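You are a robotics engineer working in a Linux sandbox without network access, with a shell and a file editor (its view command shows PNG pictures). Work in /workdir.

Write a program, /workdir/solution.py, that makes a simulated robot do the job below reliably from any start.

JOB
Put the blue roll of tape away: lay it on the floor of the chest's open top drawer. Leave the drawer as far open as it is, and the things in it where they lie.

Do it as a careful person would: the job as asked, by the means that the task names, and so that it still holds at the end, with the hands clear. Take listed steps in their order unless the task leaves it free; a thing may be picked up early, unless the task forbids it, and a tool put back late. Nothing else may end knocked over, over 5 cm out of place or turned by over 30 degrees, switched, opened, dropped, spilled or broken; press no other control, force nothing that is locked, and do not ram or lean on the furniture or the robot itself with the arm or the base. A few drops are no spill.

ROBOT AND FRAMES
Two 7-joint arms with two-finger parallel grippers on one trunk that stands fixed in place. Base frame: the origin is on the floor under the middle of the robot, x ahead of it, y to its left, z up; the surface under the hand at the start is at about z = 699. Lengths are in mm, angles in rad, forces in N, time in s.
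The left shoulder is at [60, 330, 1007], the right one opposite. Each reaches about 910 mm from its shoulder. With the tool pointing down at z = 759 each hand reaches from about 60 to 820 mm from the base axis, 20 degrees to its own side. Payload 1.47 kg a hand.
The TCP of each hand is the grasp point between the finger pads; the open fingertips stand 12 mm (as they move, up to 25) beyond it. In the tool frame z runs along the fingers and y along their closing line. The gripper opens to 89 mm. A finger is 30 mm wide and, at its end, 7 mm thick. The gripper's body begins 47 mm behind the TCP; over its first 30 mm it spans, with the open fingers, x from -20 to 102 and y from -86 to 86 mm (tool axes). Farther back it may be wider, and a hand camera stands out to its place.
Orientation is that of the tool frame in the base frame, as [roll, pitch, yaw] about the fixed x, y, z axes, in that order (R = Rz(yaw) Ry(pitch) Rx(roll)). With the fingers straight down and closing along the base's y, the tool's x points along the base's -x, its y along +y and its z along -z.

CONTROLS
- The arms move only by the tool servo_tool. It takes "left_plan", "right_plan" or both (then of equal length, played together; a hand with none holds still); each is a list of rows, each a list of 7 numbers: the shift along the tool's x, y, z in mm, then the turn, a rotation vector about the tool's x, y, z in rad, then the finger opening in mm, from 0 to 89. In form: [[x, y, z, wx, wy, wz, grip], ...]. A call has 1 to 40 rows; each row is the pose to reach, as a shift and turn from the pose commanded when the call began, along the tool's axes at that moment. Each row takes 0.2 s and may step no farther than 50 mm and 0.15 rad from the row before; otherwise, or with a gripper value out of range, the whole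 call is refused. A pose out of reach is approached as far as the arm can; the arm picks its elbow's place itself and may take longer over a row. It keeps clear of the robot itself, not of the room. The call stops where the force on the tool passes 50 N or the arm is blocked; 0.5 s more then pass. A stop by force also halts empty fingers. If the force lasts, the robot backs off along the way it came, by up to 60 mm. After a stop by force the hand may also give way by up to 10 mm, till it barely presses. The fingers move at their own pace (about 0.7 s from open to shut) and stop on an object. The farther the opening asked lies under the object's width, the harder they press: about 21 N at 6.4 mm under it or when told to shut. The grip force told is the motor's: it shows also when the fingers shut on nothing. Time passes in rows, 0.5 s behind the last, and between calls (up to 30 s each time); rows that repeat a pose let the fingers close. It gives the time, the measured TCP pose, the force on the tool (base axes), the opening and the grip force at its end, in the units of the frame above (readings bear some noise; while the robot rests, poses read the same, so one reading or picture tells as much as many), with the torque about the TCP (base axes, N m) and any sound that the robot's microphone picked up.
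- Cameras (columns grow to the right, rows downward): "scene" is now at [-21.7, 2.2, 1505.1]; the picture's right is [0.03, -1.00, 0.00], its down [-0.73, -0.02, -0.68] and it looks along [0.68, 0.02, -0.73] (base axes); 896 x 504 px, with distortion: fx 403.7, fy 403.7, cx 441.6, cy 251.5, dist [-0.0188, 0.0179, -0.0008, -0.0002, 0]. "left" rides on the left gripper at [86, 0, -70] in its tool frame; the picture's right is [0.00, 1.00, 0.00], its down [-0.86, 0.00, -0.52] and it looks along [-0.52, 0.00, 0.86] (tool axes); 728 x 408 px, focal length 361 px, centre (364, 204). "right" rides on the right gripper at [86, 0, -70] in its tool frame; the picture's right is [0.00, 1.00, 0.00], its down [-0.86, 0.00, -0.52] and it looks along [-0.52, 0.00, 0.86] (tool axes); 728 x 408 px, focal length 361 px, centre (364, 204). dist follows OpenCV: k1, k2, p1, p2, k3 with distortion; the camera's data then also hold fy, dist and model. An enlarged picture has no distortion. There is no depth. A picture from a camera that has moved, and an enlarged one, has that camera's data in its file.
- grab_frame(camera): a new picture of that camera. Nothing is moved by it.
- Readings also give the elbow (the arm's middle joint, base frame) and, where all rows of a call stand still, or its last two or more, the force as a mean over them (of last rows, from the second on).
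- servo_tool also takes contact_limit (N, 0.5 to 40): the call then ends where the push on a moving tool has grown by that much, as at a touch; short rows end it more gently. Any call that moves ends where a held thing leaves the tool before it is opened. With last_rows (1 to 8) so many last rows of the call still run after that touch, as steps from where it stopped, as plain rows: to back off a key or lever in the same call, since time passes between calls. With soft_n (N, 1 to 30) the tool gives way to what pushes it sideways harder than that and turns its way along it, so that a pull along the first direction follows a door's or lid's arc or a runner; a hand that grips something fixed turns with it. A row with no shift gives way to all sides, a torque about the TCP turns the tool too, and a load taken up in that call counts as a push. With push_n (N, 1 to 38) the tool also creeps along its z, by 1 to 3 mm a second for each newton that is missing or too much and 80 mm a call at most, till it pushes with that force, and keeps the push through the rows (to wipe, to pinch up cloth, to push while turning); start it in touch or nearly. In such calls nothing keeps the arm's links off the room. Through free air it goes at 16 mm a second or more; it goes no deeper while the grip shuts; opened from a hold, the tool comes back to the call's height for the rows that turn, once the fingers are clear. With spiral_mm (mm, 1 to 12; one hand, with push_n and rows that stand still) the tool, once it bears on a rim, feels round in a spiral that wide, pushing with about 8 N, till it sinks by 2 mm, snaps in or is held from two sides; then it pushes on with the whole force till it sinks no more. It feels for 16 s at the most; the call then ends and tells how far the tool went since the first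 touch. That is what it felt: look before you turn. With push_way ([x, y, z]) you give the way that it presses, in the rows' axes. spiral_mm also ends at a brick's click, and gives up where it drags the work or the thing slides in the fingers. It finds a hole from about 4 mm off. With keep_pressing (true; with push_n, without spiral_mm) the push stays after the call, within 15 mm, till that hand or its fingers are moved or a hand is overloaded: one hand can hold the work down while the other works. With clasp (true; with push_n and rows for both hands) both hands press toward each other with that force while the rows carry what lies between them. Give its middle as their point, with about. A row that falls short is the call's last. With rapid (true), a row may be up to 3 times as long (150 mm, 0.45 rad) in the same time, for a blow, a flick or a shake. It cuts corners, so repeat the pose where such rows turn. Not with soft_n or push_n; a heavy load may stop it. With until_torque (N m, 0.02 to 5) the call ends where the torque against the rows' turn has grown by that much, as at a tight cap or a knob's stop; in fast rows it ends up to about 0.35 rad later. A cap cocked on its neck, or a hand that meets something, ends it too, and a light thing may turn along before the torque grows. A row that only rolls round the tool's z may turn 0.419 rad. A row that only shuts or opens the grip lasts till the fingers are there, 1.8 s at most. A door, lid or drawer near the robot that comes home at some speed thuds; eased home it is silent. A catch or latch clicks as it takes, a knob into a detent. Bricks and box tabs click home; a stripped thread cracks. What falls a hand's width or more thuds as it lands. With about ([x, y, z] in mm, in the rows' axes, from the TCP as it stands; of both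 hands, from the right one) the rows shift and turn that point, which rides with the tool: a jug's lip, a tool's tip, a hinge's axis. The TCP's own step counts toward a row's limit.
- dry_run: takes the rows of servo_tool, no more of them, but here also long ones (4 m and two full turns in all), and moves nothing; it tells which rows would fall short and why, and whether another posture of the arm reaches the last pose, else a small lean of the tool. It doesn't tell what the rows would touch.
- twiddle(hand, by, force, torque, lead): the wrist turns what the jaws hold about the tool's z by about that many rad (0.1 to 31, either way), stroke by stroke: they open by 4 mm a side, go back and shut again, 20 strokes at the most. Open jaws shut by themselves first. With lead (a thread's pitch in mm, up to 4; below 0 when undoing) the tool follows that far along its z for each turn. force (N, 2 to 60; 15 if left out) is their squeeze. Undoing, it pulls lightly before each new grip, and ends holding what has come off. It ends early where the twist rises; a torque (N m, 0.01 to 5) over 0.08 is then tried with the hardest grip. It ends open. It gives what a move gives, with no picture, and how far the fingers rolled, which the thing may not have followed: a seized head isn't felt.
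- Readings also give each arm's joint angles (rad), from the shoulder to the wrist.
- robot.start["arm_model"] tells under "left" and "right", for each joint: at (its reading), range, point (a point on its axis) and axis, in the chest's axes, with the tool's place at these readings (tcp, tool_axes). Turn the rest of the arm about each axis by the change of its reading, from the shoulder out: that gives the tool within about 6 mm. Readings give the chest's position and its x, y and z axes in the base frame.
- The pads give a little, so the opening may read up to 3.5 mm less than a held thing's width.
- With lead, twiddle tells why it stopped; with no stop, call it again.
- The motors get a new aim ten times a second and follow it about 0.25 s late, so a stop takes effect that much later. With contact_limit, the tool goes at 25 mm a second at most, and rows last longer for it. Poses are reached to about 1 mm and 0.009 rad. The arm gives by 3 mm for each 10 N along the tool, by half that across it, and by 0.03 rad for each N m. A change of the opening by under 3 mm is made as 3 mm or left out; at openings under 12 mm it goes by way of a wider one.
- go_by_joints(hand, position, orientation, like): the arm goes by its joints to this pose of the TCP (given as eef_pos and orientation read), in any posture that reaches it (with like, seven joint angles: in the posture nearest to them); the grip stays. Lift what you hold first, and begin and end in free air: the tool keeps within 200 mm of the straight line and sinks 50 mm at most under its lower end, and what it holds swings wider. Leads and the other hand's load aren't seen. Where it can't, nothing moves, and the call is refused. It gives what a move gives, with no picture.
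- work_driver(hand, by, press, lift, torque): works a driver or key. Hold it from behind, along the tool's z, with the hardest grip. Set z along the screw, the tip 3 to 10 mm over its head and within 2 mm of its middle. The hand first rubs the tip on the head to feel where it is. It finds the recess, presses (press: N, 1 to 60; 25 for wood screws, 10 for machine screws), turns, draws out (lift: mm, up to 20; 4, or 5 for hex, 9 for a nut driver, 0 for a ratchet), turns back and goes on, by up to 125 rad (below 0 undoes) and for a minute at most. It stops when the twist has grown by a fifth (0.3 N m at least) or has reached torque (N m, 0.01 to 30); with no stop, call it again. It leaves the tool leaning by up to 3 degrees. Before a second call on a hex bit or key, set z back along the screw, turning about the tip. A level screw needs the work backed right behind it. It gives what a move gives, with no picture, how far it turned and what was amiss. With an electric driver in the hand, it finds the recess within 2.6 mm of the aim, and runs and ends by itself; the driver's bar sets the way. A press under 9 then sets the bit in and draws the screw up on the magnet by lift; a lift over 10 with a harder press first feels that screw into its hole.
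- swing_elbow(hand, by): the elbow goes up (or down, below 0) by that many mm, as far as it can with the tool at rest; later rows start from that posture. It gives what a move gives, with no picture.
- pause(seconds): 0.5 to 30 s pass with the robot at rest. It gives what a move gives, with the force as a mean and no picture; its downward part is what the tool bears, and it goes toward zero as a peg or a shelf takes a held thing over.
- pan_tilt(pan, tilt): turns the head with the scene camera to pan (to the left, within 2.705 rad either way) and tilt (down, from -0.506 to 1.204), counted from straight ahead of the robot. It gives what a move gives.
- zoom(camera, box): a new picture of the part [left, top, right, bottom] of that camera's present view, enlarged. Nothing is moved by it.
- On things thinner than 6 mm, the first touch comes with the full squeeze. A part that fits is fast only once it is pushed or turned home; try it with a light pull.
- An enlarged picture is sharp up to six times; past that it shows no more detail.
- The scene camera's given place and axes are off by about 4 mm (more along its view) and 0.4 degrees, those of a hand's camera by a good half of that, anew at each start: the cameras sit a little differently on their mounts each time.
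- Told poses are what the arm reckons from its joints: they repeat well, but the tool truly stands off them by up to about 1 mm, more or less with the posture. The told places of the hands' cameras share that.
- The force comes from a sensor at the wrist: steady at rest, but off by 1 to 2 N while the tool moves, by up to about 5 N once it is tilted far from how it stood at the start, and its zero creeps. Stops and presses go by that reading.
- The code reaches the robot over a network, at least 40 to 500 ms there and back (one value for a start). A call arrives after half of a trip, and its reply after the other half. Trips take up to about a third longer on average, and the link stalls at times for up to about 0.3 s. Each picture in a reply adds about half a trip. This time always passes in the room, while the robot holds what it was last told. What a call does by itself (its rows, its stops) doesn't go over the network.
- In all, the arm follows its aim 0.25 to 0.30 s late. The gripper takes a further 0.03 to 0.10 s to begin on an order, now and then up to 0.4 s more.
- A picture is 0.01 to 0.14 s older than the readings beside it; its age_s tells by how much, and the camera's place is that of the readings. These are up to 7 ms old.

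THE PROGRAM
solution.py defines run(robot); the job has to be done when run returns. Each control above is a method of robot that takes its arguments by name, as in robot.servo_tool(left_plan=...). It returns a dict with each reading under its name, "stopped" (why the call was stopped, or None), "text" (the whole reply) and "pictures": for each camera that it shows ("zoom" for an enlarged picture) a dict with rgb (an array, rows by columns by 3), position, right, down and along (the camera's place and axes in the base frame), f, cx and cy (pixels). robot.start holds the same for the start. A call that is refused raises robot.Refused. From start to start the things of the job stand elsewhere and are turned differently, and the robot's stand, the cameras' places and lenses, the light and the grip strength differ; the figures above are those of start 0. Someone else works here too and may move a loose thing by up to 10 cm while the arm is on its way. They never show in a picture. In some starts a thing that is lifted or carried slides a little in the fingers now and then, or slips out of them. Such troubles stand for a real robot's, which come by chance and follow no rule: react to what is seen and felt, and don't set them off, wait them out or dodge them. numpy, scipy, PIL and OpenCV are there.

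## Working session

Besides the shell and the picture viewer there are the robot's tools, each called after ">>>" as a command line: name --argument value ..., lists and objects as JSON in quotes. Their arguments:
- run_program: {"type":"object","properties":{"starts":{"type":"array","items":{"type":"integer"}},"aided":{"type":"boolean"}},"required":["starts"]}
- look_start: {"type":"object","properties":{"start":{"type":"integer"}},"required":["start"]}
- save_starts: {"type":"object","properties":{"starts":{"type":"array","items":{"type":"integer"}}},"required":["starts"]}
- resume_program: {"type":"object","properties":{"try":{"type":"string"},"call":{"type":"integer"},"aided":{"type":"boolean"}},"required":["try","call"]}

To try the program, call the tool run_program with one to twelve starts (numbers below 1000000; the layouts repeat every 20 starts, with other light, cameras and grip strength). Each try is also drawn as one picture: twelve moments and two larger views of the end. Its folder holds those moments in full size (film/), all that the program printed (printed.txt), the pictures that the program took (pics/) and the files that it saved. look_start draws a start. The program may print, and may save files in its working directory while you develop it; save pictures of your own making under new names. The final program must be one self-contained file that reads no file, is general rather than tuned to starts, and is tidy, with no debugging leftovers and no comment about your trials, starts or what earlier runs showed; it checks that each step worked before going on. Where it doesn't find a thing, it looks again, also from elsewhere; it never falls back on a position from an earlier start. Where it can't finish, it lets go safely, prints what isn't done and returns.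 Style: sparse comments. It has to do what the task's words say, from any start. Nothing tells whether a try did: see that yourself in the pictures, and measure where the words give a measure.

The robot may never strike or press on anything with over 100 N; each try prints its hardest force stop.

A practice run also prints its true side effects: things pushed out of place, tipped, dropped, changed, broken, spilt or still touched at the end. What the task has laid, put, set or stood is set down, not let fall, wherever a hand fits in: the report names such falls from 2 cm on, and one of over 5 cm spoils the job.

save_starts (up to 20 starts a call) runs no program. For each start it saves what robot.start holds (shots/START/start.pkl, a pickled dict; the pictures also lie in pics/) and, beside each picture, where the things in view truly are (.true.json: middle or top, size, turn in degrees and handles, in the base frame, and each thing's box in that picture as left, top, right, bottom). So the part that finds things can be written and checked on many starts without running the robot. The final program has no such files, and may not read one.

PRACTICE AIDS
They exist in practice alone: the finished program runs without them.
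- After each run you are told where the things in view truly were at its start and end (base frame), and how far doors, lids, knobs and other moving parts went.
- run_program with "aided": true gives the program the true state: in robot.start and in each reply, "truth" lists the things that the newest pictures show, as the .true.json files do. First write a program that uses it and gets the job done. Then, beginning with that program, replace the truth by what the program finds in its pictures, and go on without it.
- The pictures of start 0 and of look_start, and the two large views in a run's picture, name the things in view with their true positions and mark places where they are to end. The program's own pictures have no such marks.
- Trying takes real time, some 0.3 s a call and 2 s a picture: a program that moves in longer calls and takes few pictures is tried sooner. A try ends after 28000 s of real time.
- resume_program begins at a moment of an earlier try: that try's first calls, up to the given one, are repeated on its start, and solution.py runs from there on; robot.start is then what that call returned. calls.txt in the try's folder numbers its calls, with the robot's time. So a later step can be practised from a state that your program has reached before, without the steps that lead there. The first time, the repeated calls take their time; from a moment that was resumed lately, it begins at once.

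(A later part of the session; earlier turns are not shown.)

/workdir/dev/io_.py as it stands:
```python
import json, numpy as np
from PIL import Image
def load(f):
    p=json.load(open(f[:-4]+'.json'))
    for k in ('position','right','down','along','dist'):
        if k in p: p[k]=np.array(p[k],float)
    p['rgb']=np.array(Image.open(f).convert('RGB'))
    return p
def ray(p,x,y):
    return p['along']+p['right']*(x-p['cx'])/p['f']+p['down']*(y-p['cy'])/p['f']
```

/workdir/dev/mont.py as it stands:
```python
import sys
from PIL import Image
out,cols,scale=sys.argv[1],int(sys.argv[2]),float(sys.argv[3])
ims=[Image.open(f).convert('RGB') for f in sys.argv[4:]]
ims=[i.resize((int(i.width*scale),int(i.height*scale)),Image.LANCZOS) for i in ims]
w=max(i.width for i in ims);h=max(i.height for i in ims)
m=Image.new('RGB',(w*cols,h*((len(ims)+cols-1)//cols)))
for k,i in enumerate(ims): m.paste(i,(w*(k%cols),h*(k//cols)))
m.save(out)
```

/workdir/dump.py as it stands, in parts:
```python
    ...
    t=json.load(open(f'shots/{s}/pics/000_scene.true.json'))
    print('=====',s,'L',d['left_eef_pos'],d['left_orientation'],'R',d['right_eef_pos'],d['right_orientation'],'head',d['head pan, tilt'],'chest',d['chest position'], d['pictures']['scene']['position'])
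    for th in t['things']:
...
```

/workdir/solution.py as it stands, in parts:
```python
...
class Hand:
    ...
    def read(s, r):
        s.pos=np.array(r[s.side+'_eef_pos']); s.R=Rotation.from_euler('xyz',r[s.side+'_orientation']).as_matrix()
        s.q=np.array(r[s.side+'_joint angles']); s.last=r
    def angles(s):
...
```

```bash
cd /workdir; cat > dev/p1_vision.py <<'E'
"""Lay the blue roll of tape on the floor of the chest's open top drawer.

The roll is wider than the jaws, so it is taken by its wall. The hand is kept
with its camera on the far side, and a pose is (position, heading, tilt), the
tilt being about the jaws' closing line.
"""
from collections import namedtuple

import cv2
import numpy as np
from scipy import ndimage, optimize
from scipy.spatial.transform import Rotation

UP = np.array([0.0, 0.0, 1.0])

ROLL_R, CORE_R, HOLE_R, ROLL_H = 56.0, 41.0, 38.0, 25.0
FLOOR_Z = 699.0  # as the job gives it; the roll is set down by touch
BOARD, LINING = 22.0, 12.0  # thickness of the chest's boards and the drawer's walls

Pose = namedtuple("Pose", "pos heading tilt")


class Unfinished(Exception):
    pass


def wrap(angle):
    return (angle + np.pi) % (2 * np.pi) - np.pi


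def level(angle):
    return np.array([np.cos(angle), np.sin(angle), 0.0])


def bearing(vector):
    return np.arctan2(vector[1], vector[0])


def span(vector):
    return np.hypot(vector[0], vector[1])


def turned(yaw):
    return np.column_stack([level(yaw), level(yaw + np.pi / 2), UP])


def tool_axes(heading, tilt):
    x = np.cos(tilt) * level(heading) + np.sin(tilt) * UP
    z = np.sin(tilt) * level(heading) - np.cos(tilt) * UP
    return np.column_stack([x, np.cross(z, x), z])


# ---------------------------------------------------------------- pictures

def sample(pic, points):
    """The colours that a picture shows at a grid of points; NaN where it doesn't."""
    rel = points - pic["position"]
    depth = np.maximum(rel @ pic["along"], 1e-3)
    x = np.clip(rel @ pic["right"] / depth, -3, 3)
    y = np.clip(rel @ pic["down"] / depth, -3, 3)
    if pic.get("dist") is not None:
        k1, k2, p1, p2, k3 = pic["dist"]
        r2 = np.minimum(x * x + y * y, 3.0)
        gain = 1 + r2 * (k1 + r2 * (k2 + r2 * k3))
        x, y = (x * gain + 2 * p1 * x * y + p2 * (r2 + 2 * x * x),
                y * gain + 2 * p2 * x * y + p1 * (r2 + 2 * y * y))
    cols = (x * pic["f"] + pic["cx"] - 0.5).astype(np.float32)
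    rows = (y * pic.get("fy", pic["f"]) + pic["cy"] - 0.5).astype(np.float32)
    image = cv2.GaussianBlur(pic["rgb"].astype(np.float32), (0, 0), 0.7)
    return cv2.remap(image, cols, rows, cv2.INTER_LINEAR,
                     borderMode=cv2.BORDER_CONSTANT, borderValue=(np.nan,) * 3)


def plane(yaw, us, vs, z):
    """A level grid, with u along the columns and v along the rows."""
    u, v = np.meshgrid(us, vs)
    return np.stack([u, v, np.full_like(u, z)], -1) @ turned(yaw).T


def at_height(eye, points, z):
    """Where the lines of sight through the points meet the height z."""
    rel = points - eye
    return eye + rel * (z - eye[2]) / rel[..., 2:]


def blueness(rgb):
    return (rgb[..., 2] - rgb[..., 0]) / (rgb[..., 2] + rgb[..., 0] + 20)


def tones(rgb):
    """Brightness, redness and yellowness, as logarithms."""
    red, green, blue = np.moveaxis(np.log(rgb + 8), -1, 0)
    return green, red - green, green - blue


def paleness(rgb):
    light, red, _ = tones(rgb)
    return 0.4 * light - 3 * red


# ---------------------------------------------------------------- the roll

def fit_roll(pic, top):
    """Fit both rims of the roll's blue face; give its middle and the share seen."""
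    eye = pic["position"]
    spokes = np.array([level(a) for a in np.linspace(0, 2 * np.pi, 90, endpoint=False)])
    radii = np.arange(28, 70, 0.25)
    for window in (8, 5, 3):
        rgb = sample(pic, top + spokes[:, None] * radii[:, None])
        face = np.nan_to_num(blueness(rgb))[:, abs(radii - 48) < 2].mean(1) > 0.15
        slope = np.nan_to_num(ndimage.gaussian_filter1d(rgb[..., 2] - rgb[..., 0], 3, axis=1, order=1))
        points, wanted = [], []
        for radius, sign, shown in ((CORE_R, 1, face), (ROLL_R, -1, face & (spokes @ (eye - top) < 50))):
            edge = sign * slope * (abs(radii - radius) < window)
            shown = shown & (edge.max(1) > 0.4)
            points.append((top + spokes * radii[edge.argmax(1), None])[shown])
            wanted.append(np.full(shown.sum(), radius))
        points, wanted = np.vstack(points), np.concatenate(wanted)
        if len(points) < 25:
            return top, 0.0
        pixel = np.linalg.norm(top - eye) / pic["f"]

        def misfit(middle):
            return span((at_height(eye, points, middle[2]) - middle).T) - wanted

        top = optimize.least_squares(misfit, top, loss="cauchy", f_scale=0.5 * pixel).x
    fitting = abs(misfit(top)) < max(0.8 * pixel, 0.8)
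    return top, (fitting & (wanted == CORE_R)).sum() / len(spokes)


def find_roll(pic, least=0.45):
    """The middle of the underside of the roll, if the picture shows it lying flat."""
    rows, cols = np.nonzero(blueness(pic["rgb"].astype(float)) > 0.2)
    rays = (pic["along"] + np.outer(cols - pic["cx"], pic["right"]) / pic["f"]
            + np.outer(rows - pic["cy"], pic["down"]) / pic["f"])
    rays = rays[rays[:, 2] < -0.25]
    if len(rays) < 40:
        return None
    cell = 3.0
    r = cell * np.hypot(*np.mgrid[-23:24, -23:24])
    bands = ((r > 43) & (r < 54), 1.0), (r < 37, -1.0), ((r > 60) & (r < 68), -0.5)
    kernel = sum(weight * band / band.sum() for band, weight in bands).astype(np.float32)
    eye, guesses = pic["position"], []
    for z in np.arange(FLOOR_Z + ROLL_H, min(960, eye[2] - 70), 20):
        spots = at_height(eye, eye + rays, z)[:, :2].clip(-1500, 1500)
        xs, ys = (np.arange(a - 90, b + 90, cell) for a, b in zip(spots.min(0), spots.max(0)))
        grid = plane(0, xs, ys, z)
        blue = (blueness(sample(pic, grid)) > 0.12).astype(np.float32)
        score = cv2.filter2D(blue, -1, kernel, borderType=cv2.BORDER_CONSTANT)
        guesses.append((score.max(), grid.reshape(-1, 3)[score.argmax()]))
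    guesses.sort(key=lambda guess: -guess[0])
    fits = [fit_roll(pic, top) for score, top in guesses[:4] if score > 0.25]
    fits = [(top, share) for top, share in fits if share >= least and FLOOR_Z - 60 < top[2] < 1000]
    if not fits:
        return None
    find_roll.share = max(f[1] for f in fits)  #DBG
    return max(fits, key=lambda fit: fit[1])[0] - ROLL_H * UP


# ---------------------------------------------------------------- the drawer

class Drawer:
    """The open drawer in its own axes: u along it, v into the chest, z up.

    front is the inner face of its front panel and back the edge of the chest's
    top; rim is the height of its walls, under that of the top's underside.
    """

    def __init__(self, yaw, front, back, rim, under):
        self.yaw, self.front, self.back, self.rim, self.under = yaw, front, back, rim, under
        self.axes = turned(yaw)
        self.ends = None

    def local(self, point):
        return point @ self.axes

    def world(self, u, v, z):
        return self.axes @ np.array([u, v, z])

    def clearance(self, points):
        """Distance of points, in the drawer's axes, from the drawer and the top."""
        u, v, z = np.moveaxis(points, -1, 0)
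        top = self.under + BOARD
        outsides = [
            (self.back - v, np.maximum(self.under - z, z - top)),
            (self.back + BOARD - v, np.maximum(self.rim - z, z - top)),
            (abs(v - self.front + BOARD / 2) - BOARD / 2, z - self.under),
            (abs(v - self.front) - LINING, z - self.rim),
            (np.minimum(u - self.ends[0], self.ends[1] - u), z - self.rim),
        ]
        return np.min([np.hypot(np.maximum(a, 0), np.maximum(b, 0)) + np.minimum(np.maximum(a, b), 0)
                       for a, b in outsides], axis=0)


def spot_drawer(pic, near, facing):
    """Find the drawer roughly, as a pale band between two parallel edges of wood."""
    z, cell = FLOOR_Z + 120, 3.0
    ticks = np.arange(-540, 541, cell)
    origin = np.array([near[0], near[1], 0.0])
    pale = paleness(sample(pic, plane(0, ticks, ticks, z) + origin))
    width = ticks[None, :] - ticks[:, None]
    best = (0.0,)
    for yaw in facing - np.pi / 2 + np.radians(np.arange(-80, 80.5, 1.0)):
        spin = cv2.getRotationMatrix2D(((len(ticks) - 1) / 2,) * 2, np.degrees(yaw), 1)
        image = cv2.warpAffine(pale, spin, pale.shape, borderValue=np.nan)
        step = np.nan_to_num(np.roll(image, -2, 0) - np.roll(image, 2, 0))
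        length = cell * np.clip(step / 0.4, -1, 1).sum(1)
        pairs = np.minimum(length[:, None], -length[None, :]) * ((width > 110) & (width < 420))
        if pairs.max() > best[0]:
            best = (pairs.max(), yaw, *np.unravel_index(pairs.argmax(), pairs.shape))
    spot_drawer.score = best[0]  #DBG
    if best[0] < 130:
        return None
    _, yaw, first, second = best
    offset = origin @ level(yaw + np.pi / 2)
    drawer = Drawer(yaw, offset + ticks[first], offset + ticks[second], z, z)
    drawer.ends = find_ends([pic], drawer)
    return drawer if drawer.ends else None


def edge_points(pic, drawer, v, z, sign):
    """Points of the border between wood and the pale inside, near the line (v, z)."""
    us = np.arange(*drawer.ends, 2.0)
    vs = np.arange(v - 30, v + 30, 0.25)
    grid = plane(drawer.yaw, us, vs, z)
    pale = ndimage.uniform_filter1d(np.nan_to_num(paleness(sample(pic, grid)), nan=0.0), 5, axis=1)
    seen = ndimage.minimum_filter(np.isfinite(sample(pic, grid)[..., 0]), (41, 5))
    slope = sign * ndimage.gaussian_filter1d(pale, 5, axis=0, order=1) * seen
    rows, cols = slope.argmax(0)[::3], np.arange(len(us))[::3]
    return grid[rows, cols][slope[rows, cols] > 0.012]


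def straight_part(points, drawer):
    """The largest subset of the points that lies on one line along the drawer."""
    u, v, _ = drawer.local(points).T
    best = np.zeros(len(u), bool)
    for slope in np.arange(-0.06, 0.06, 0.002):
        rest = v - slope * u
        close = abs(rest[:, None] - rest[None, :]) < 1.2
        if len(u) and close.sum(1).max() > best.sum():
            best = close[close.sum(1).argmax()]
    return points[best]


def measure_drawer(pics, rough):
    """Triangulate both edges of the opening from pictures taken over it."""
    sights = []
    for pic in pics:
        for k, (v, z, sign) in enumerate(((rough.front, rough.rim, 1), (rough.back, rough.under, -1))):
            points = straight_part(edge_points(pic, rough, v, z, sign), rough)
            if len(points) >= 18:
                sights.append((k, pic["position"], points))
    if any(sum(k == edge for k, _, _ in sights) < 2 for edge in (0, 1)):
        return None

    def misfit(x):
        return np.concatenate([at_height(eye, points, x[3 + k]) @ level(x[0] + np.pi / 2) - x[1 + k]
                               for k, eye, points in sights])

    fit = optimize.least_squares(misfit, [rough.yaw, rough.front, rough.back, rough.rim, rough.under],
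                                 loss="soft_l1", f_scale=0.5, x_scale=[0.002, 1, 1, 1, 1])
    drawer = Drawer(*fit.x)
    measure_drawer.info = [len(s[2]) for s in sights], np.std(fit.fun).round(2)  #DBG
    if np.std(fit.fun) > 1.5 or not FLOOR_Z + 40 < drawer.rim < drawer.under < FLOOR_Z + 250:
        return None
    drawer.ends = find_ends(pics, drawer)
    return drawer if drawer.ends else None


def lining_tones(pic, drawer):
    """The usual tones of the drawer's inside, from the smooth parts of the opening."""
    u = drawer.local(pic["position"])[0]
    vs = np.arange(drawer.front + 20, drawer.back - 20, 2.0)
    shades = np.array(tones(sample(pic, plane(drawer.yaw, np.arange(u - 250, u + 250, 2.0), vs, drawer.rim))))
    rough = ndimage.maximum_filter(np.nan_to_num(abs(np.gradient(shades[0], axis=0)), nan=1.0), 9)
    smooth = (rough < 0.06) & (shades[0] > np.log(55))
    return np.median(shades[:, smooth], axis=1) if smooth.sum() > 200 else np.full(3, np.nan)


def like_lining(shades, usual):
    light, red, yellow = shades
    return (light > usual[0] - 1.0) & (abs(red - usual[1]) < 0.08) & (abs(yellow - usual[2]) < 0.12)


def find_ends(pics, drawer):
    """The stretch of u that is seen to lie between the drawer's side walls."""
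    us = drawer.local(pics[0]["position"])[0] + np.arange(-600, 600, 2.0)
    vs = np.arange(drawer.front + 20, drawer.back - 20, 2.0)
    inside = np.zeros(len(us), bool)
    for pic in pics:
        shades = tones(sample(pic, plane(drawer.yaw, us, vs, drawer.rim)))
        rough = ndimage.maximum_filter1d(np.nan_to_num(abs(np.gradient(shades[0], axis=0)), nan=1.0), 9, axis=0)
        inside |= (like_lining(shades, lining_tones(pic, drawer)) & (rough < 0.06)).mean(0) > 0.3
    runs, count = ndimage.label(ndimage.binary_closing(ndimage.binary_opening(inside, np.ones(3)), np.ones(5)))
    if not count:
        return None
    longest = us[runs == 1 + np.bincount(runs)[1:].argmax()]
    return (longest[0] + LINING, longest[-1] - LINING) if longest[-1] - longest[0] > 180 else None


def free_floor(pics, drawer):
    """Give us, vs and each floor cell's distance from things and unseen parts."""
    us = np.arange(drawer.ends[0] - 10, drawer.ends[1] + 10, 2.0)
    vs = np.arange(drawer.front, drawer.back + 120, 2.0)
    grid = plane(drawer.yaw, us, vs, FLOOR_Z)
    free = np.zeros(grid.shape[:2], bool)
    for pic in pics:
        eye = pic["position"]
        shades = np.array(tones(cv2.GaussianBlur(sample(pic, grid), (0, 0), 0.8)))
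        shown = ((drawer.local(at_height(eye, grid, drawer.under))[..., 1] < drawer.back - 3)
                 & (drawer.local(at_height(eye, grid, drawer.under + BOARD))[..., 1] < drawer.back - 3)
                 & np.isfinite(shades[0]))
        usual = lining_tones(pic, drawer)
        light = np.where(shown, shades[0], 0.0)
        darker = ndimage.grey_closing(light, (21, 21)) - light
        free |= shown & like_lining(shades, usual) & (darker < 0.25)
    free = ~ndimage.binary_opening(~free, np.ones((2, 2)))
    free &= (vs[:, None] > drawer.front + LINING) & (us > drawer.ends[0]) & (us < drawer.ends[1])
    free[-1] = False
    return us, vs, 2.0 * ndimage.distance_transform_edt(free)
E
cat > dev/t_ring.py <<'E'
import sys,pickle,time,warnings; sys.path.insert(0,'dev')
from p1_vision import *
import json
np.set_printoptions(precision=1,suppress=True,linewidth=200)
for s in range(20):
    d=pickle.load(open(f'shots/{s}/start.pkl','rb')); t=json.load(open(f'shots/{s}/pics/000_scene.true.json'))
    T={x['name']:x for x in t['things']}; c=np.array(T['masking tape']['centre']); c[2]=860
    out=[]
    for k,p in d['pictures'].items():
        t0=time.time(); r=find_roll(p,0.2)
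        out.append(f"{k} "+('-' if r is None else f"{r-c} {find_roll.share:.2f}")+f" {time.time()-t0:.1f}s")
    print(s,' | '.join(out))
E
python3 dev/t_ring.py
cat > dev/t_dr.py <<'E'
import sys,pickle,time,json; sys.path.insert(0,'dev')
from p1_vision import *
from io_ import load, Image
np.set_printoptions(precision=1,suppress=True,linewidth=200)
P={n:load(f'runs/003_start10/pics/{n}_left.png') for n in ('004','006','008','011','013','015','018','022')}
def show(d): return None if d is None else (np.degrees(d.yaw).round(2),np.array([d.front-704,d.back-704,d.rim,d.under]),np.array(d.ends)-50)
for n,p in P.items():
    t0=time.time(); d=spot_drawer(p,p['position'],0.3); print(n,show(d),spot_drawer.score,round(time.time()-t0,2),find_roll(p))
r=spot_drawer(P['006'],P['006']['position'],.3)
for pr in (('006','008'),('011','013'),('004','006')):
    d=measure_drawer([P[n] for n in pr],r); print(show(d),measure_drawer.info)
us,vs,f=free_floor([P['004'],P['006']],d); Image.fromarray((f[::-1]*3+60*(f[::-1]>0)).clip(0,255).astype('u1')).resize((len(us)*2,len(vs)*2)).save('pics/a.png')
E
python3 dev/t_dr.py
```

```text
0 scene [-1.9  2.9 -3.3] 0.94 0.1s | right - 0.0s | left [-5.9  2.   3.5] 0.60 0.1s
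1 scene [ -9.2 -11.8  20.7] 0.89 0.1s | right - 0.0s | left [-3.5  6.4  4.9] 0.51 0.1s
2 scene [-14.8   1.5   8.1] 0.70 0.1s | right - 0.0s | left - 0.0s
3 scene [-6.7 -0.   0.6] 0.84 0.1s | right [-4.6 -6.3  3. ] 0.63 0.1s | left - 0.0s
4 scene [-10.2   0.5   2.3] 1.00 0.1s | right [-12.2  -3.4   5.7] 0.47 0.1s | left [-3.1  2.9  2. ] 0.59 0.1s
5 scene [-14.3   2.   12.3] 0.71 0.1s | right [-9.5  3.9  3.5] 0.96 0.1s | left - 0.0s
6 scene [-17.7  -7.2  17. ] 0.86 0.1s | right [-4.9  3.6  4. ] 0.98 0.1s | left [-4.2  5.2 -0.9] 0.31 0.1s
7 scene [-0.4  1.7  6.2] 0.82 0.1s | right - 0.0s | left - 0.0s
8 scene [-12.5  -7.    5.8] 1.00 0.1s | right - 0.0s | left [-11.5   3.3   5.3] 0.63 0.1s
9 scene - 0.0s | right - 0.0s | left - 0.1s
10 scene [-10.2  -2.1  12.9] 1.00 0.1s | right [-5.5 -8.2  4.4] 0.48 0.1s | left [-6.3 -0.5  0.3] 0.52 0.1s
11 scene [-4.9  0.9  3.8] 0.97 0.1s | right [-7.1  2.7  8. ] 0.52 0.1s | left [-15.2   7.3   6.3] 1.00 0.1s
12 scene [-7.9 -2.3  2.8] 0.78 0.1s | right - 0.0s | left - 0.0s
13 scene [-16.8   2.3  10.1] 0.80 0.1s | right - 0.0s | left - 0.0s
14 scene [-15.1   5.7  -3.4] 0.86 0.1s | right - 0.0s | left - 0.0s
15 scene [-12.4   7.    3.9] 0.59 0.1s | right - 0.0s | left - 0.0s
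16 scene [-9.9 -1.1  5.1] 0.78 0.1s | right [-7.9  2.1  4.2] 0.60 0.1s | left - 0.1s
17 scene [-7.9 -1.9 10.7] 0.83 0.1s | right - 0.0s | left [-3.8  0.1 -2.9] 1.00 0.1s
18 scene [-7.4 -1.5  5.4] 0.88 0.1s | right - 0.0s | left [5.  0.5 0.9] 1.00 0.1s
19 scene [-8.2 -6.   4.2] 0.73 0.1s | right [-3.3 -4.4  6.8] 0.40 0.1s | left [-5.9  2.1  4.1] 1.00 0.1s
004 (np.float64(-89.81), array([-205.9,  -28.9,  819. ,  819. ]), array([-485.6,  -21.6])) 516.25073 0.12 None
006 (np.float64(-88.81), array([-198.2,  -24.2,  819. ,  819. ]), array([-476.4,  -10.4])) 537.8978 0.12 None
008 (np.float64(-88.81), array([-191.8,  -32.8,  819. ,  819. ]), array([-475., -233.])) 418.85422 0.11 [763.2 400.6 860. ]
011 (np.float64(-88.81), array([-190.7,  -25.7,  819. ,  819. ]), array([-474.5, -182.5])) 292.0966 0.11 None
013 None 85.23392 0.1 None
015 None 117.751144 0.11 [763.4 400.7 858. ]
018 None 247.7862 0.12 None
022 None 206.36403 0.11 [763.9 400.8 857.3]
(np.float64(-89.88), array([-204.2,  -34.1,  801.6,  839.6]), array([-493.3,   -5.3])) ([67, 78, 62, 78], np.float64(0.23))
None ([67, 78, 62, 78], np.float64(0.23))
(np.float64(-90.0), array([-203.8,  -33.9,  805.9,  837. ]), array([-493.2,   -9.2])) ([78, 78, 67, 78], np.float64(0.35))
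```

View /workdir/pics/a.png

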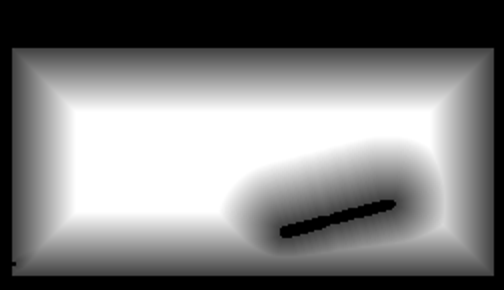

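```bash
cd /workdir; cat > dev/p2_job.py <<'E'


# ---------------------------------------------------------------- the hand

FINGER_W, FINGER_TIP = 30.0, 25.0
TIP_GAP = 2.0
LIFT = 28.0
SPARE = 16.0  # extra opening when letting go


def hand_outline(opening):
    """Points that fill the hand's shape, in the tool's axes."""
    jaw, knuckle = opening / 2, 55 + 0.4 * opening
    boxes = [(-15, 15, jaw + 8, -25, -10), (-16, 16, jaw + 19, -10, 18), (-8, 8, knuckle, 42, 56),
             (-22, 22, 53, 47, 80), (-37, 37, 50, 80, 150), (-38, 38, 56, 150, 170), (-45, 45, 45, 170, 290),
             (-56, -32, 18, 80, 123), (37, 80, 6, 85, 125), (74, 112, 15, 62, 100)]
    boxes += [(-8, 8, jaw + 19 + share * (knuckle - jaw - 19), 15 + 27 * share, 16 + 27 * share)
              for share in (0.25, 0.5, 0.75)]
    return np.vstack([np.stack(np.meshgrid(np.linspace(x0, x1, 5), (-half, 0, half),
                                           -np.linspace(near, far, 2 + int((far - near) / 10))), -1).reshape(-1, 3)
                      for x0, x1, half, near, far in boxes])


class Grasp:
    """A hold on the roll's wall; side is 1 with the roll to the left of the heading."""

    def __init__(self, tilt, side):
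        self.tilt, self.side = tilt, side
        sin, cos = np.sin(tilt), np.cos(tilt)
        depth = ROLL_H - TIP_GAP
        behind, ahead = depth * sin / cos, min(FINGER_W * cos, depth * cos / sin)
        inner = np.sqrt(HOLE_R ** 2 - (ahead + behind) ** 2 / 4)
        self.width = ROLL_R - inner
        self.offset = np.array([(behind - ahead) / 2 - FINGER_TIP * sin + FINGER_W / 2 * cos,
                                -side * (inner + ROLL_R) / 2,
                                TIP_GAP + FINGER_TIP * cos + FINGER_W / 2 * sin])

    def pose(self, roll, heading):
        return Pose(roll + turned(heading) @ self.offset, heading, self.tilt)

    def hover(self, roll, heading):
        return self.pose(roll + 60 * UP - 70 * np.sin(self.tilt) * level(heading), heading)

    def outline(self, opening, with_roll):
        """The hand's points about the roll, with the heading along the drawer."""
        heading = 0.0 if self.side > 0 else np.pi
        points = self.pose(np.zeros(3), heading).pos + hand_outline(opening) @ tool_axes(heading, self.tilt).T
        if with_roll:
            rim = [ROLL_R * level(a) + z * UP for a in np.arange(16) * np.pi / 8 for z in (-3, 12, ROLL_H)]
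            points = np.vstack([points, rim])
        return points


class Hand:
    def __init__(self, robot, side):
        self.robot, self.side = robot, side
        start = robot.start
        model = start["arm_model"][side]
        joints, roll_axis = np.array(model["point"]), np.array(model["axis"][6])
        self.shoulder = np.array(start["chest position"]) + joints[1] @ np.array(start["chest axes"])
        self.length = np.linalg.norm(joints[3] - joints[1]) + np.linalg.norm(joints[4] - joints[3])
        wrist = joints[4] - model["tcp"]
        self.wrist_back = abs(wrist @ roll_axis)
        self.wrist_aside = np.linalg.norm(np.cross(wrist, roll_axis))
        self.roll_sign = -np.sign(roll_axis @ model["tool_axes"][2])
        self.read(start)
        self.grip = min(self.width, 89.0)

    def read(self, reply):
        self.pos = np.array(reply[self.side + "_eef_pos"], float)
        self.axes = Rotation.from_euler("xyz", reply[self.side + "_orientation"]).as_matrix()
        self.width = reply[self.side + "_grip_width"]
        # The last joint tells which way round the hand is wound.
        wound = self.outward(self.pos) + self.roll_sign * reply[self.side + "_joint angles"][6]
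        heading = wound + wrap(bearing(self.axes[:, 1]) + np.pi / 2 - wound)
        self.pose = Pose(self.pos, heading, np.arctan2(self.axes[2, 0], -self.axes[2, 2]))
        self.reply = reply  #DBG

    def outward(self, point):
        return bearing(point - self.shoulder)

    def unwound(self, heading, point):
        return self.outward(point) + wrap(heading - self.outward(point))

    def spare_reach(self, pose):
        z = tool_axes(pose.heading, pose.tilt)[:, 2]
        wrist = pose.pos - self.wrist_back * z - self.shoulder
        return self.length - np.hypot(wrist @ z, np.linalg.norm(np.cross(wrist, z)) - self.wrist_aside)

    def servo(self, rows, **options):
        reply = self.robot.servo_tool(**{self.side + "_plan": rows}, **options)
        self.read(reply)
        return reply["stopped"]

    def follow(self, poses, step=30.0, touch=None):
        """Go through the poses; True if the last was reached without a stop."""
        knots = np.array([[*pose.pos, pose.heading, pose.tilt] for pose in [self.pose, *poses]])
        legs = np.diff(knots, axis=0)
        rows = np.maximum(np.linalg.norm(legs[:, :3], axis=1) / step, np.hypot(legs[:, 3], legs[:, 4]) / 0.11)
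        marks = np.concatenate([[0], np.cumsum(rows + 1e-6)])
        times = np.linspace(0, marks[-1], int(np.ceil(marks[-1])) + 1)[1:]
        path = np.column_stack([np.interp(times, marks, column) for column in knots.T])
        options = {"contact_limit": touch} if touch else {}
        while len(path):
            count = min(40, (abs(path[:, 3] - self.pose.heading) < 2.8).sum())
            part, path = path[:count], path[count:]
            plan = [[*self.axes.T @ (row[:3] - self.pos),
                     *Rotation.from_matrix(self.axes.T @ tool_axes(*row[3:])).as_rotvec(), self.grip] for row in part]
            stopped = self.servo(np.round(plan, 4).tolist(), **options)
            r = self.reply; print(f"   t={r['t']:.0f} {self.side} n={len(plan)} to {part[-1, :3].round()} {np.degrees(part[-1, 3:]).round()} err {(self.pos - part[-1, :3]).round(1)} w {self.width} F {r[self.side + '_contact_force']} q {np.round(r[self.side + '_joint angles'], 1).tolist()} spare {self.spare_reach(self.pose):.0f}", stopped or "", [l for l in r['text'].split('\n') if not l.startswith(('t:', 'left', 'right', 'chest', 'head'))] or "")  #DBG
            if stopped or np.linalg.norm(self.pos - part[-1, :3]) > 6 or abs(self.pose.heading - part[-1, 3]) > 0.035:
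                return False
        return True

    def shift(self, by, **options):
        return self.follow([self.pose._replace(pos=self.pos + by)], **options)

    def set_grip(self, opening):
        self.grip = float(np.clip(opening, 0, 89))
        self.servo([[0, 0, 0, 0, 0, 0, self.grip]] * 3)

    def holds(self):
        return self.grip == 0 and 12 < self.width < 36

    def picture(self):
        return self.robot.grab_frame(camera=self.side)["pictures"][self.side]

    def look_down_from(self, eye):
        """Take a picture from about this place, with the camera looking down."""
        heading, far = self.outward(eye), span(eye - self.shoulder)
        tilt = np.radians(np.interp(far, (720, 900), (31, 50)))
        pos = eye - tool_axes(heading, tilt) @ (86, 0, -70) + max(0, 350 - far) * level(heading)
        while self.spare_reach(Pose(pos, heading, tilt)) < 25:
            pos = pos - 10 * level(heading)
        self.grip = 89.0
        rise = self.pose._replace(pos=self.pos + 0.3 * (pos - self.pos) * (1, 1, 0) + max(0, pos[2] - self.pos[2]) * 0.7 * UP)
        if not self.follow([Pose(pos, heading, tilt)]):
            print("LOOK POSE NOT REACHED")  #DBG
        return self.picture()


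# ---------------------------------------------------------------- planning

def way_in(drawer, grasp):
    """The roll's (v, z) from over the opening down to the floor, and the room left."""
    heights = np.linspace(drawer.under + BOARD + LIFT, FLOOR_Z, 28)
    vs = np.arange(drawer.front + ROLL_R, drawer.back + 10, 2.0)
    middle = np.mean(drawer.ends)
    room = []
    for z in heights:
        points = grasp.outline(grasp.width + (SPARE if z < FLOOR_Z + 5 else 0), True)
        points = np.unique(np.round(points * (0, 1, 1)), axis=0) + (middle, 0, z)
        room.append(drawer.clearance(points + vs[:, None, None] * (0, 1, 0)).min(1))
    room = np.array(room)
    cost = np.exp(-np.clip(room, -20, 30) / 5)
    hop = 2e-5 * (vs[:, None] - vs[None, :]) ** 2
    total, came_from = cost[0], []
    for row in cost[1:]:
        came_from.append((total + hop).argmin(1))
        total = (total + hop).min(1) + row
    picks = [total.argmin()]
    for before in reversed(came_from):
        picks.insert(0, before[picks[0]])
    return np.column_stack([vs[picks], heights]), room[np.arange(len(heights)), picks].min()


def choose_spot(hand, drawer, floor, grasp, v, near_u):
    """The u at which the roll and the hand have most room, and that room."""
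    us, vs, free = floor
    points = grasp.outline(grasp.width + SPARE, True)
    low = points[points[:, 2] < drawer.rim - FLOOR_Z + 15, 0]
    at = lambda v: free[abs(vs - v).argmin()]
    room = np.min([at(v) - ROLL_R, at(v - ROLL_R) - 30,
                   us + low.min() - drawer.ends[0], drawer.ends[1] - us - low.max()], axis=0)
    best = None
    for k in np.nonzero(room > 6)[0][::2]:
        spot = drawer.world(us[k], v, FLOOR_Z)
        heading = hand.unwound(drawer.yaw + (0 if grasp.side > 0 else np.pi), spot)
        twist = abs(heading - hand.outward(spot))
        reach = min(hand.spare_reach(grasp.pose(spot + z * UP, heading)) for z in (0, 220))
        score = min(room[k], 35) - 0.02 * abs(us[k] - near_u) - 10 * twist - 0.3 * max(0, 60 - reach)
        if reach > 12 and twist < 2.1 and (best is None or score > best[0]):
            best = (score, us[k], heading)
    return best


def choose_heading(hand, grasp, roll, spare):
    """The heading nearest to straight outward at which the arm can take the roll."""
    for swing in sorted(range(-30, 31, 5), key=abs):
        heading = hand.outward(roll) + np.radians(swing)
        poses = grasp.pose(roll, heading), grasp.pose(roll + LIFT * UP, heading), grasp.hover(roll, heading)
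        if min(map(hand.spare_reach, poses)) > spare:
            return heading
    return None


# ---------------------------------------------------------------- the job

class Job:
    def __init__(self, robot):
        self.robot = robot
        self.hands = [Hand(robot, "left"), Hand(robot, "right")]
        self.hand = self.drawer = self.floor = None

    def dbg(self, what, roll):  #DBG
        print(what, None if roll is None else (roll.round(1), self.drawer and self.drawer.local(roll).round(), round(find_roll.share, 2)))  #DBG

    def search(self):
        """Find the roll with any camera, looking about if need be."""
        for pic in self.views():
            roll = find_roll(pic)
            if roll is not None:
                self.dbg("search", roll)  #DBG
                return roll
        raise Unfinished("the roll of tape was not found")

    def views(self):
        if self.hand is None:
            yield from self.robot.start["pictures"].values()
        for hand in self.hands:
            hand.shift(max(0, 1150 - hand.pos[2]) * UP)
            hand.follow([Pose(hand.pos, hand.outward(hand.pos), np.radians(60))])
            yield hand.picture()
        for pan in (0.0, 0.8, -0.8):
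            self.robot.pan_tilt(pan=pan, tilt=0.75)
            yield self.robot.grab_frame(camera="scene")["pictures"]["scene"]

    def park(self, hand):
        """Draw the idle hand back to its own side."""
        side = np.sign(hand.shoulder[1])
        if side * hand.pos[1] < 200:
            goal = np.array([360, side * 200, max(hand.pos[2], 1120)])
            hand.follow([hand.pose._replace(pos=goal, heading=hand.pose.heading + hand.outward(goal) - hand.outward(hand.pos))])

    def survey(self, roll):
        hand = self.hand
        facing = hand.outward(roll)
        for back, aside in ((190, 0), (260, 120), (260, -120), (100, 0)):
            eye = roll - back * level(facing) + aside * level(facing + np.pi / 2)
            pic = hand.look_down_from(np.array([eye[0], eye[1], 1240]))
            rough = spot_drawer(pic, eye, facing)
            if rough is None:
                continue
            print("rough", np.degrees(rough.yaw).round(1), np.round([rough.front, rough.back, *rough.ends]), spot_drawer.score)  #DBG
            u = np.clip(rough.local(roll)[0], rough.ends[0] + 130, max(rough.ends[0] + 130, rough.ends[1] - 130))
            pics = [hand.look_down_from(rough.world(u, v, 1190)) for v in (rough.back - 30, rough.front + 10)]
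            self.drawer = measure_drawer(pics, rough)
            if self.drawer is not None:
                self.floor = free_floor(pics, self.drawer)
                d = self.drawer; print("drawer", np.degrees(d.yaw).round(2), np.round([d.front, d.back, d.rim, d.under, *d.ends], 1), measure_drawer.info)  #DBG
                return
        raise Unfinished("the open drawer was not found")

    def relocate(self, last):
        """Look for the roll where it was last, then farther afield."""
        hand, drawer = self.hand, self.drawer
        u = drawer.local(last)[0]
        eyes = [last * (1, 1, 0) + 1200 * UP - 40 * level(hand.outward(last)), drawer.world(u, drawer.front + 10, 1190)]
        for eye in eyes:
            roll = find_roll(hand.look_down_from(eye))
            self.dbg("relocate", roll)  #DBG
            if roll is not None:
                return roll
        return self.search()

    def plan(self, roll):
        """The most upright grasp that reaches the roll and goes into the drawer."""
        hand, drawer = self.hand, self.drawer
        plans = []
        for side in (1, -1):
            for degrees in (15, 20, 25, 30, 35):
                grasp = Grasp(np.radians(degrees), side)
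                heading = choose_heading(hand, grasp, roll, 14)
                if heading is None:
                    continue
                way, room = way_in(drawer, grasp)
                spot = choose_spot(hand, drawer, self.floor, grasp, way[-1, 0], drawer.local(roll)[0])
                print("  plan", side, degrees, np.degrees(heading - hand.outward(roll)).round(), "room", room.round(1), spot)  #DBG
                if room > 6 and spot:
                    score, u, end_heading = spot
                    plans.append((score - 0.5 * degrees, grasp, heading, [drawer.world(u, v, z) for v, z in way], end_heading))
                    break
        return max(plans, key=lambda plan: plan[0])[1:] if plans else None

    def plan_nearer(self, roll):
        """A leaning grasp that brings a far roll to the front of the chest's top."""
        hand, drawer = self.hand, self.drawer
        u, v, z = drawer.local(roll)
        goal = drawer.world(u, drawer.back + ROLL_R + 8, z)
        if v < drawer.back + ROLL_R + 25:
            return None
        for spare in (14, 8, 3):
            for degrees in (35, 40, 45, 50, 55, 58):
                for side in (1, -1):
                    grasp = Grasp(np.radians(degrees), side)
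                    heading = choose_heading(hand, grasp, roll, spare)
                    if heading is not None:
                        print("  nearer", side, degrees, np.degrees(heading - hand.outward(roll)).round(), spare)  #DBG
                        return grasp, heading, [goal + LIFT * UP, goal], heading
        return None

    def take(self, roll, grasp, heading):
        """Grip the roll; give where it lies, or None if that failed."""
        hand = self.hand
        hand.grip = grasp.width + 28
        hover = grasp.hover(roll, heading)
        if not hand.follow([hover]):
            return None
        seen = find_roll(hand.picture(), 0.35)
        self.dbg("hover", seen)  #DBG
        if seen is None or span(seen - roll) > 15:
            return None
        roll = seen
        goal = grasp.pose(roll, heading)
        over = goal._replace(pos=goal.pos + 32 * UP - 15 * np.sin(grasp.tilt) * level(heading))
        clear = hand.follow([over], step=15) and hand.follow([goal._replace(pos=goal.pos + 5 * UP)], step=4, touch=5)
        if clear:
            hand.shift(-15 * UP, step=1, touch=3)
            roll = roll + (hand.pos[2] - goal.pos[2] + TIP_GAP - 2) * UP
            hand.shift((TIP_GAP + 2.5) * UP)
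            hand.set_grip(0)
            print("  gripped", hand.width, round(grasp.width, 1), "top", roll[2].round(1), hand.reply[hand.side + '_contact_force'], hand.reply[hand.side + '_gripper_force'])  #DBG
            if hand.holds():
                return roll
            hand.set_grip(grasp.width + 28)
        hand.follow([over, hover], step=15)
        return None

    def carry(self, roll, grasp, heading, way, end_heading):
        """Lift the roll, take it along the way and set it down at the way's end."""
        hand = self.hand
        if not (hand.shift(LIFT * UP, step=8) and hand.holds()):
            return False
        hand.picture()  #DBG
        start = roll + LIFT * UP
        shares = np.linspace(0, 1, 9)[1:]
        across = [grasp.pose(start + s * (way[0] - start), heading + s * (end_heading - heading)) for s in shares]
        if not (hand.follow(across, step=18) and hand.holds()):
            return False
        hand.picture()  #DBG
        down = [grasp.pose(point, end_heading) for point in way if point[2] > way[-1][2] + 12]
        down.append(grasp.pose(way[-1] + 10 * UP, end_heading))
        if not (hand.follow(down, step=5, touch=5) and hand.holds()):
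            return False
        hand.shift(-20 * UP, step=1, touch=3)
        print("  set down at", (hand.pos - grasp.pose(way[-1], end_heading).pos).round(1))  #DBG
        hand.picture()  #DBG
        hand.shift(1.0 * UP)
        hand.set_grip(hand.width + SPARE)
        return True

    def withdraw(self, grasp):
        """Raise the open fingers off the roll and come up through the opening."""
        hand, drawer = self.hand, self.drawer
        if hand.grip == 0:
            hand.set_grip(grasp.width + (SPARE if hand.holds() else 0))
        u, v, z = drawer.local(hand.pos)
        middle = (drawer.front + drawer.back) / 2 + 10
        clear_z = drawer.under + BOARD + 100
        if z < drawer.under:
            hand.shift(32 * UP, step=5, touch=8)
            hand.grip = 14.0
            hand.follow([hand.pose._replace(pos=drawer.world(u, middle, z + 50))], step=5, touch=8)
        hand.shift(max(0, clear_z - hand.pos[2]) * UP, step=15)

    def do(self):
        roll = self.search()
        self.hand, idle = sorted(self.hands, key=lambda hand: span(roll - hand.shoulder))
        self.park(idle)
        self.survey(roll)
        for _ in range(8):
            roll = self.relocate(roll)
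            if roll[2] < self.drawer.rim:
                print("done")
                return
            plan = self.plan(roll) or self.plan_nearer(roll)
            if plan is None:
                raise Unfinished("no grasp reaches both the roll and free floor in the drawer")
            grasp, heading, way, end_heading = plan
            taken = self.take(roll, grasp, heading)
            if taken is None:
                continue
            ok = self.carry(taken, grasp, heading, way, end_heading)
            print("carry", ok)  #DBG
            roll = self.hand.pos - turned(self.hand.pose.heading) @ grasp.offset
            self.withdraw(grasp)
        raise Unfinished("the roll could not be brought into the drawer")


def run(robot):
    job = Job(robot)
    try:
        job.do()
    except (Unfinished, robot.Refused) as trouble:
        print("Not done:", trouble)
E
cat dev/p1_vision.py dev/p2_job.py > solution.py; python3 -c "import solution"
```

```text
(no output)
```

>>> run_program --starts '[10]' --aided true

```text
start 10: the program ran to its end; ended at 72 s after 35 calls; force stops 0; side effects: none; picture: runs/004_start10/film.png
truly, at the start (base frame, mm): masking tape middle [765.0, 401.0, 872.0], turned 96.0 degrees; top chest drawer inside top [704.0, -50.0, 699.0], turned -90.0 degrees; ink-blotted card middle [722.0, 180.0, 861.0], turned -88.0 degrees; pen middle [571.0, 114.0, 704.0], turned -76.0 degrees; index card middle [770.0, 0.0, 861.0], turned -85.0 degrees; top chest drawer middle [640.0, -50.0, 730.0], slid to 200.0 (shut 0.0, open 373.0)
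truly, at the end (base frame, mm): masking tape middle [643.0, 335.0, 712.0], turned -177.0 degrees; top chest drawer inside top [704.0, -50.0, 699.0], turned -90.0 degrees; ink-blotted card middle [722.0, 180.0, 861.0], turned -88.0 degrees; ink pad middle [850.0, 180.0, 868.0], turned -90.0 degrees; pen middle [746.0, 272.0, 704.0], turned -87.0 degrees; pen middle [571.0, 114.0, 704.0], turned -76.0 degrees
truly, parts that move: top chest drawer slides from 0 (shut) to 373 (open) mm: 200 at the start, 200 to 200 on the way, 200 at the end
F [0.5, 0.4, 0.1] q [0.3, 0.7, -0.5, 1.4, 0.5, 0.9, -0.3] spare 81  
   t=35 left n=16 to [754. 388. 877.] [ 1. 15.] err [0.1 0.2 8.8] w 50.0 F [0.0, 0.2, 0.6] q [0.3, 0.7, -0.5, 1.4, 0.5, 0.9, -0.3] spare 82 stopped in row 11 (left hand): the force on the tool changed by as much as was asked; the commanded pose now lies on the row's line, as far along as the tool got ["stopped in row 11 (left hand): the force on the tool changed by as much as was asked; the commanded pose now lies on the row's line, as far along as the tool got"]
   t=36 left n=1 to [754. 388. 890.] [ 1. 15.] err [ 0.  -0.2 -0.1] w 50.0 F [0.2, 0.2, 0.1] q [0.3, 0.7, -0.5, 1.4, 0.5, 0.9, -0.3] spare 80  
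  gripped 20.8 22.3 top 855.4 [0.0, 0.5, 0.2] 27.6
   t=40 left n=4 to [754. 388. 918.] [ 1. 15.] err [0.  0.9 0.8] w 20.8 F [0.2, 0.2, -1.3] q [0.3, 0.7, -0.5, 1.4, 0.5, 0.9, -0.3] spare 75  
   t=44 left n=15 to [538. 333. 917.] [90. 15.] err [ 0.1 -0.  -0.4] w 20.8 F [0.0, 0.4, -1.2] q [1.4, 0.4, -1.4, 2.1, 0.1, 1.0, 1.5] spare 216  
   t=53 left n=40 to [598. 333. 739.] [90. 15.] err [0.4 0.5 0.2] w 20.8 F [0.1, 0.2, -1.1] q [0.8, 0.8, -0.8, 1.9, 0.5, 0.7, 1.4] spare 182  
   t=57 left n=21 to [598. 333. 719.] [90. 15.] err [ 0.3 -0.2 10. ] w 20.8 F [0.2, 0.4, -0.2] q [0.8, 0.8, -0.8, 1.9, 0.5, 0.7, 1.4] spare 181 stopped in row 14 (left hand): the force on the tool changed by as much as was asked; the commanded pose now lies on the row's line, as far along as the tool got ["stopped in row 14 (left hand): the force on the tool changed by as much as was asked; the commanded pose now lies on the row's line, as far along as the tool got"]
  set down at [0.7 0.3 0.2]
   t=59 left n=1 to [598. 333. 730.] [90. 15.] err [-0.1  0.4 -0.6] w 20.8 F [-0.1, 0.2, -1.2] q [0.8, 0.8, -0.8, 1.9, 0.5, 0.7, 1.4] spare 181  
carry True
   t=63 left n=7 to [598. 333. 763.] [90. 15.] err [-0.2 -0.7  0.2] w 37.2 F [0.1, 0.4, -0.2] q [0.9, 0.8, -0.8, 1.9, 0.4, 0.7, 1.4] spare 183  
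   t=64 left n=4 to [594. 333. 781.] [90. 15.] err [ 0.   0.5 -0.8] w 14.0 F [0.0, 0.4, -0.1] q [0.9, 0.7, -0.9, 1.9, 0.4, 0.8, 1.4] spare 187  
   t=68 left n=12 to [594. 334. 959.] [90. 15.] err [-0.4  0.2 -0. ] w 14.0 F [0.0, 0.3, -0.5] q [1.1, 0.5, -1.2, 1.8, 0.2, 1.1, 1.5] spare 149  
   t=72 left n=15 to [ 565.  336. 1096.] [ 1. 31.] err [ 0.3 -0.1  0.3] w 88.4 F [0.3, 0.4, -0.1] q [1.3, -0.7, -1.0, 2.1, -0.9, 1.0, 0.6] spare 240  
relocate (array([643.4, 336.7, 697.6]), array([-336.,  644.,  698.]), np.float64(0.92))
done
```

```bash
cd /workdir; head -24 runs/004_start10/printed.txt | cut -c1-200; ls runs/004_start10/pics | grep png | tr '\n' ' '; python3 dev/mont.py pics/a.png 3 0.8 $(ls runs/004_start10/pics/*left.png | tail -9)
```

```text
search (array([754.8, 398.9, 872.9]), None, np.float64(1.0))
   t=2 right n=8 to [ 360. -200. 1120.] [156.  -0.] err [ 0.  -0.3 -0.2] w 88.8 F [0.0, 0.2, 0.1] q [0.6, -0.5, -0.1, 2.1, -0.0, 1.6, -2.3] spare 211  
   t=8 left n=25 to [ 499.  374. 1129.] [-25.  26.] err [ 0.1  0.  -0.2] w 88.8 F [0.3, 0.4, 0.0] q [0.7, -0.6, -0.7, 2.1, -0.2, 1.1, -0.4] spare 224  
   t=10 left n=5 to [ 528.  376. 1136.] [ 6. 31.] err [0.1 0.7 0.2] w 88.8 F [0.2, 1.0, -0.2] q [0.5, -0.5, -0.5, 2.2, -0.4, 0.9, 0.3] spare 240  
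rough -91.3 [ 497.  671. -455.   21.] 571.5732
   t=13 left n=4 to [ 610.  312. 1086.] [-2. 31.] err [0.4 0.  0.7] w 88.8 F [0.3, 0.6, 0.3] q [0.6, -0.2, -0.6, 2.1, -0.2, 0.7, 0.1] spare 208  
   t=15 left n=5 to [ 477.  315. 1086.] [-2. 31.] err [-1.1 -0.3 -1.7] w 88.8 F [0.1, 0.3, -0.3] q [0.5, -0.7, -0.4, 2.5, -0.4, 0.8, 0.3] spare 315  
drawer -89.91 [ 499.2  670.6  800.5  836.9 -445.2   70.8] ([65, 80, 80, 80], np.float64(0.38))
   t=18 left n=8 to [ 677.  391. 1096.] [ 6. 31.] err [ 0.4 -0.5  0.7] w 88.8 F [0.3, 0.5, -0.1] q [0.6, 0.1, -0.7, 1.8, 0.1, 0.7, -0.1] spare 146  
relocate (array([763.6, 401.4, 859.6]), array([-400.,  764.,  860.]), np.float64(1.0))
  plan 1 15 0.0 room 15.0 (np.float64(12.887266983341414), np.float64(-331.17848038813764), np.float64(-1.569217088143787))
  plan -1 15 0.0 room 15.0 (np.float64(13.08647000705101), np.float64(-335.17848038813764), np.float64(1.5723755654460063))
   t=21 left n=6 to [738. 444. 950.] [ 6. 15.] err [1.1 0.9 1.4] w 50.0 F [0.4, 0.2, 0.5] q [0.2, 0.7, -0.6, 1.4, 0.5, 1.0, -0.3] spare 76  
hover (array([758.7, 343.6, 856.5]), array([-342.,  759.,  857.]), np.float64(1.0))
   t=24 left n=6 to [ 686.  394. 1096.] [ 6. 31.] err [-0.1 -0.9 -1.9] w 88.8 F [0.1, 0.6, -0.2] q [0.6, 0.2, -0.7, 1.7, 0.2, 0.8, -0.1] spare 139  
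relocate (array([759.7, 344.7, 858.9]), array([-343.,  760.,  859.]), np.float64(1.0))
  plan 1 15 0.0 room 15.0 (np.float64(14.020606041225433), np.float64(-331.17848038813764), np.float64(-1.569217088143787))
  plan -1 15 0.0 room 15.0 (np.float64(14.21980906493503), np.float64(-335.17848038813764), np.float64(1.5723755654460063))
   t=27 left n=6 to [737. 389. 949.] [ 1. 15.] err [-0.   0.7 -0.7] w 50.0 F [0.1, 0.5, -0.4] q [0.3, 0.6, -0.6, 1.4, 0.4, 1.0, -0.3] spare 82  
hover (array([758.7, 343.5, 857.2]), array([-342.,  759.,  857.]), np.float64(0.91))
   t=29 left n=3 to [750. 388. 919.] [ 1. 15.] err [ 0.2 -0.5  1.3] w 50.0 F [0.0, 0.4, 0.1] q [0.3, 0.7, -0.6, 1.4, 0.5, 0.9, -0.3] spare 78  
   t=32 left n=8 to [754. 388. 892.] [ 1. 15.] err [-0.1 -0.7 -0.6] w 50.0 F [0.5, 0.4, 0.1] q [0.3, 0.7, -0.5, 1.4, 0.5, 0.9, -0.3] spare 81  
   t=35 left n=16 to [754. 388. 877.] [ 1. 15.] err [0.1 0.2 8.8] w 50.0 F [0.0, 0.2, 0.6] q [0.3, 0.7, -0.5, 1.4, 0.5, 0.9, -0.3] spare 82 stopped in row 11 (left hand): the force on the tool changed
   t=36 left n=1 to [754. 388. 890.] [ 1. 15.] err [ 0.  -0.2 -0.1] w 50.0 F [0.2, 0.2, 0.1] q [0.3, 0.7, -0.5, 1.4, 0.5, 0.9, -0.3] spare 80  
000_left.png 000_right.png 000_scene.png 005_left.png 007_left.png 010_left.png 012_left.png 015_left.png 017_left.png 020_left.png 028_left.png 031_left.png 035_left.png 045_left.png 
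```

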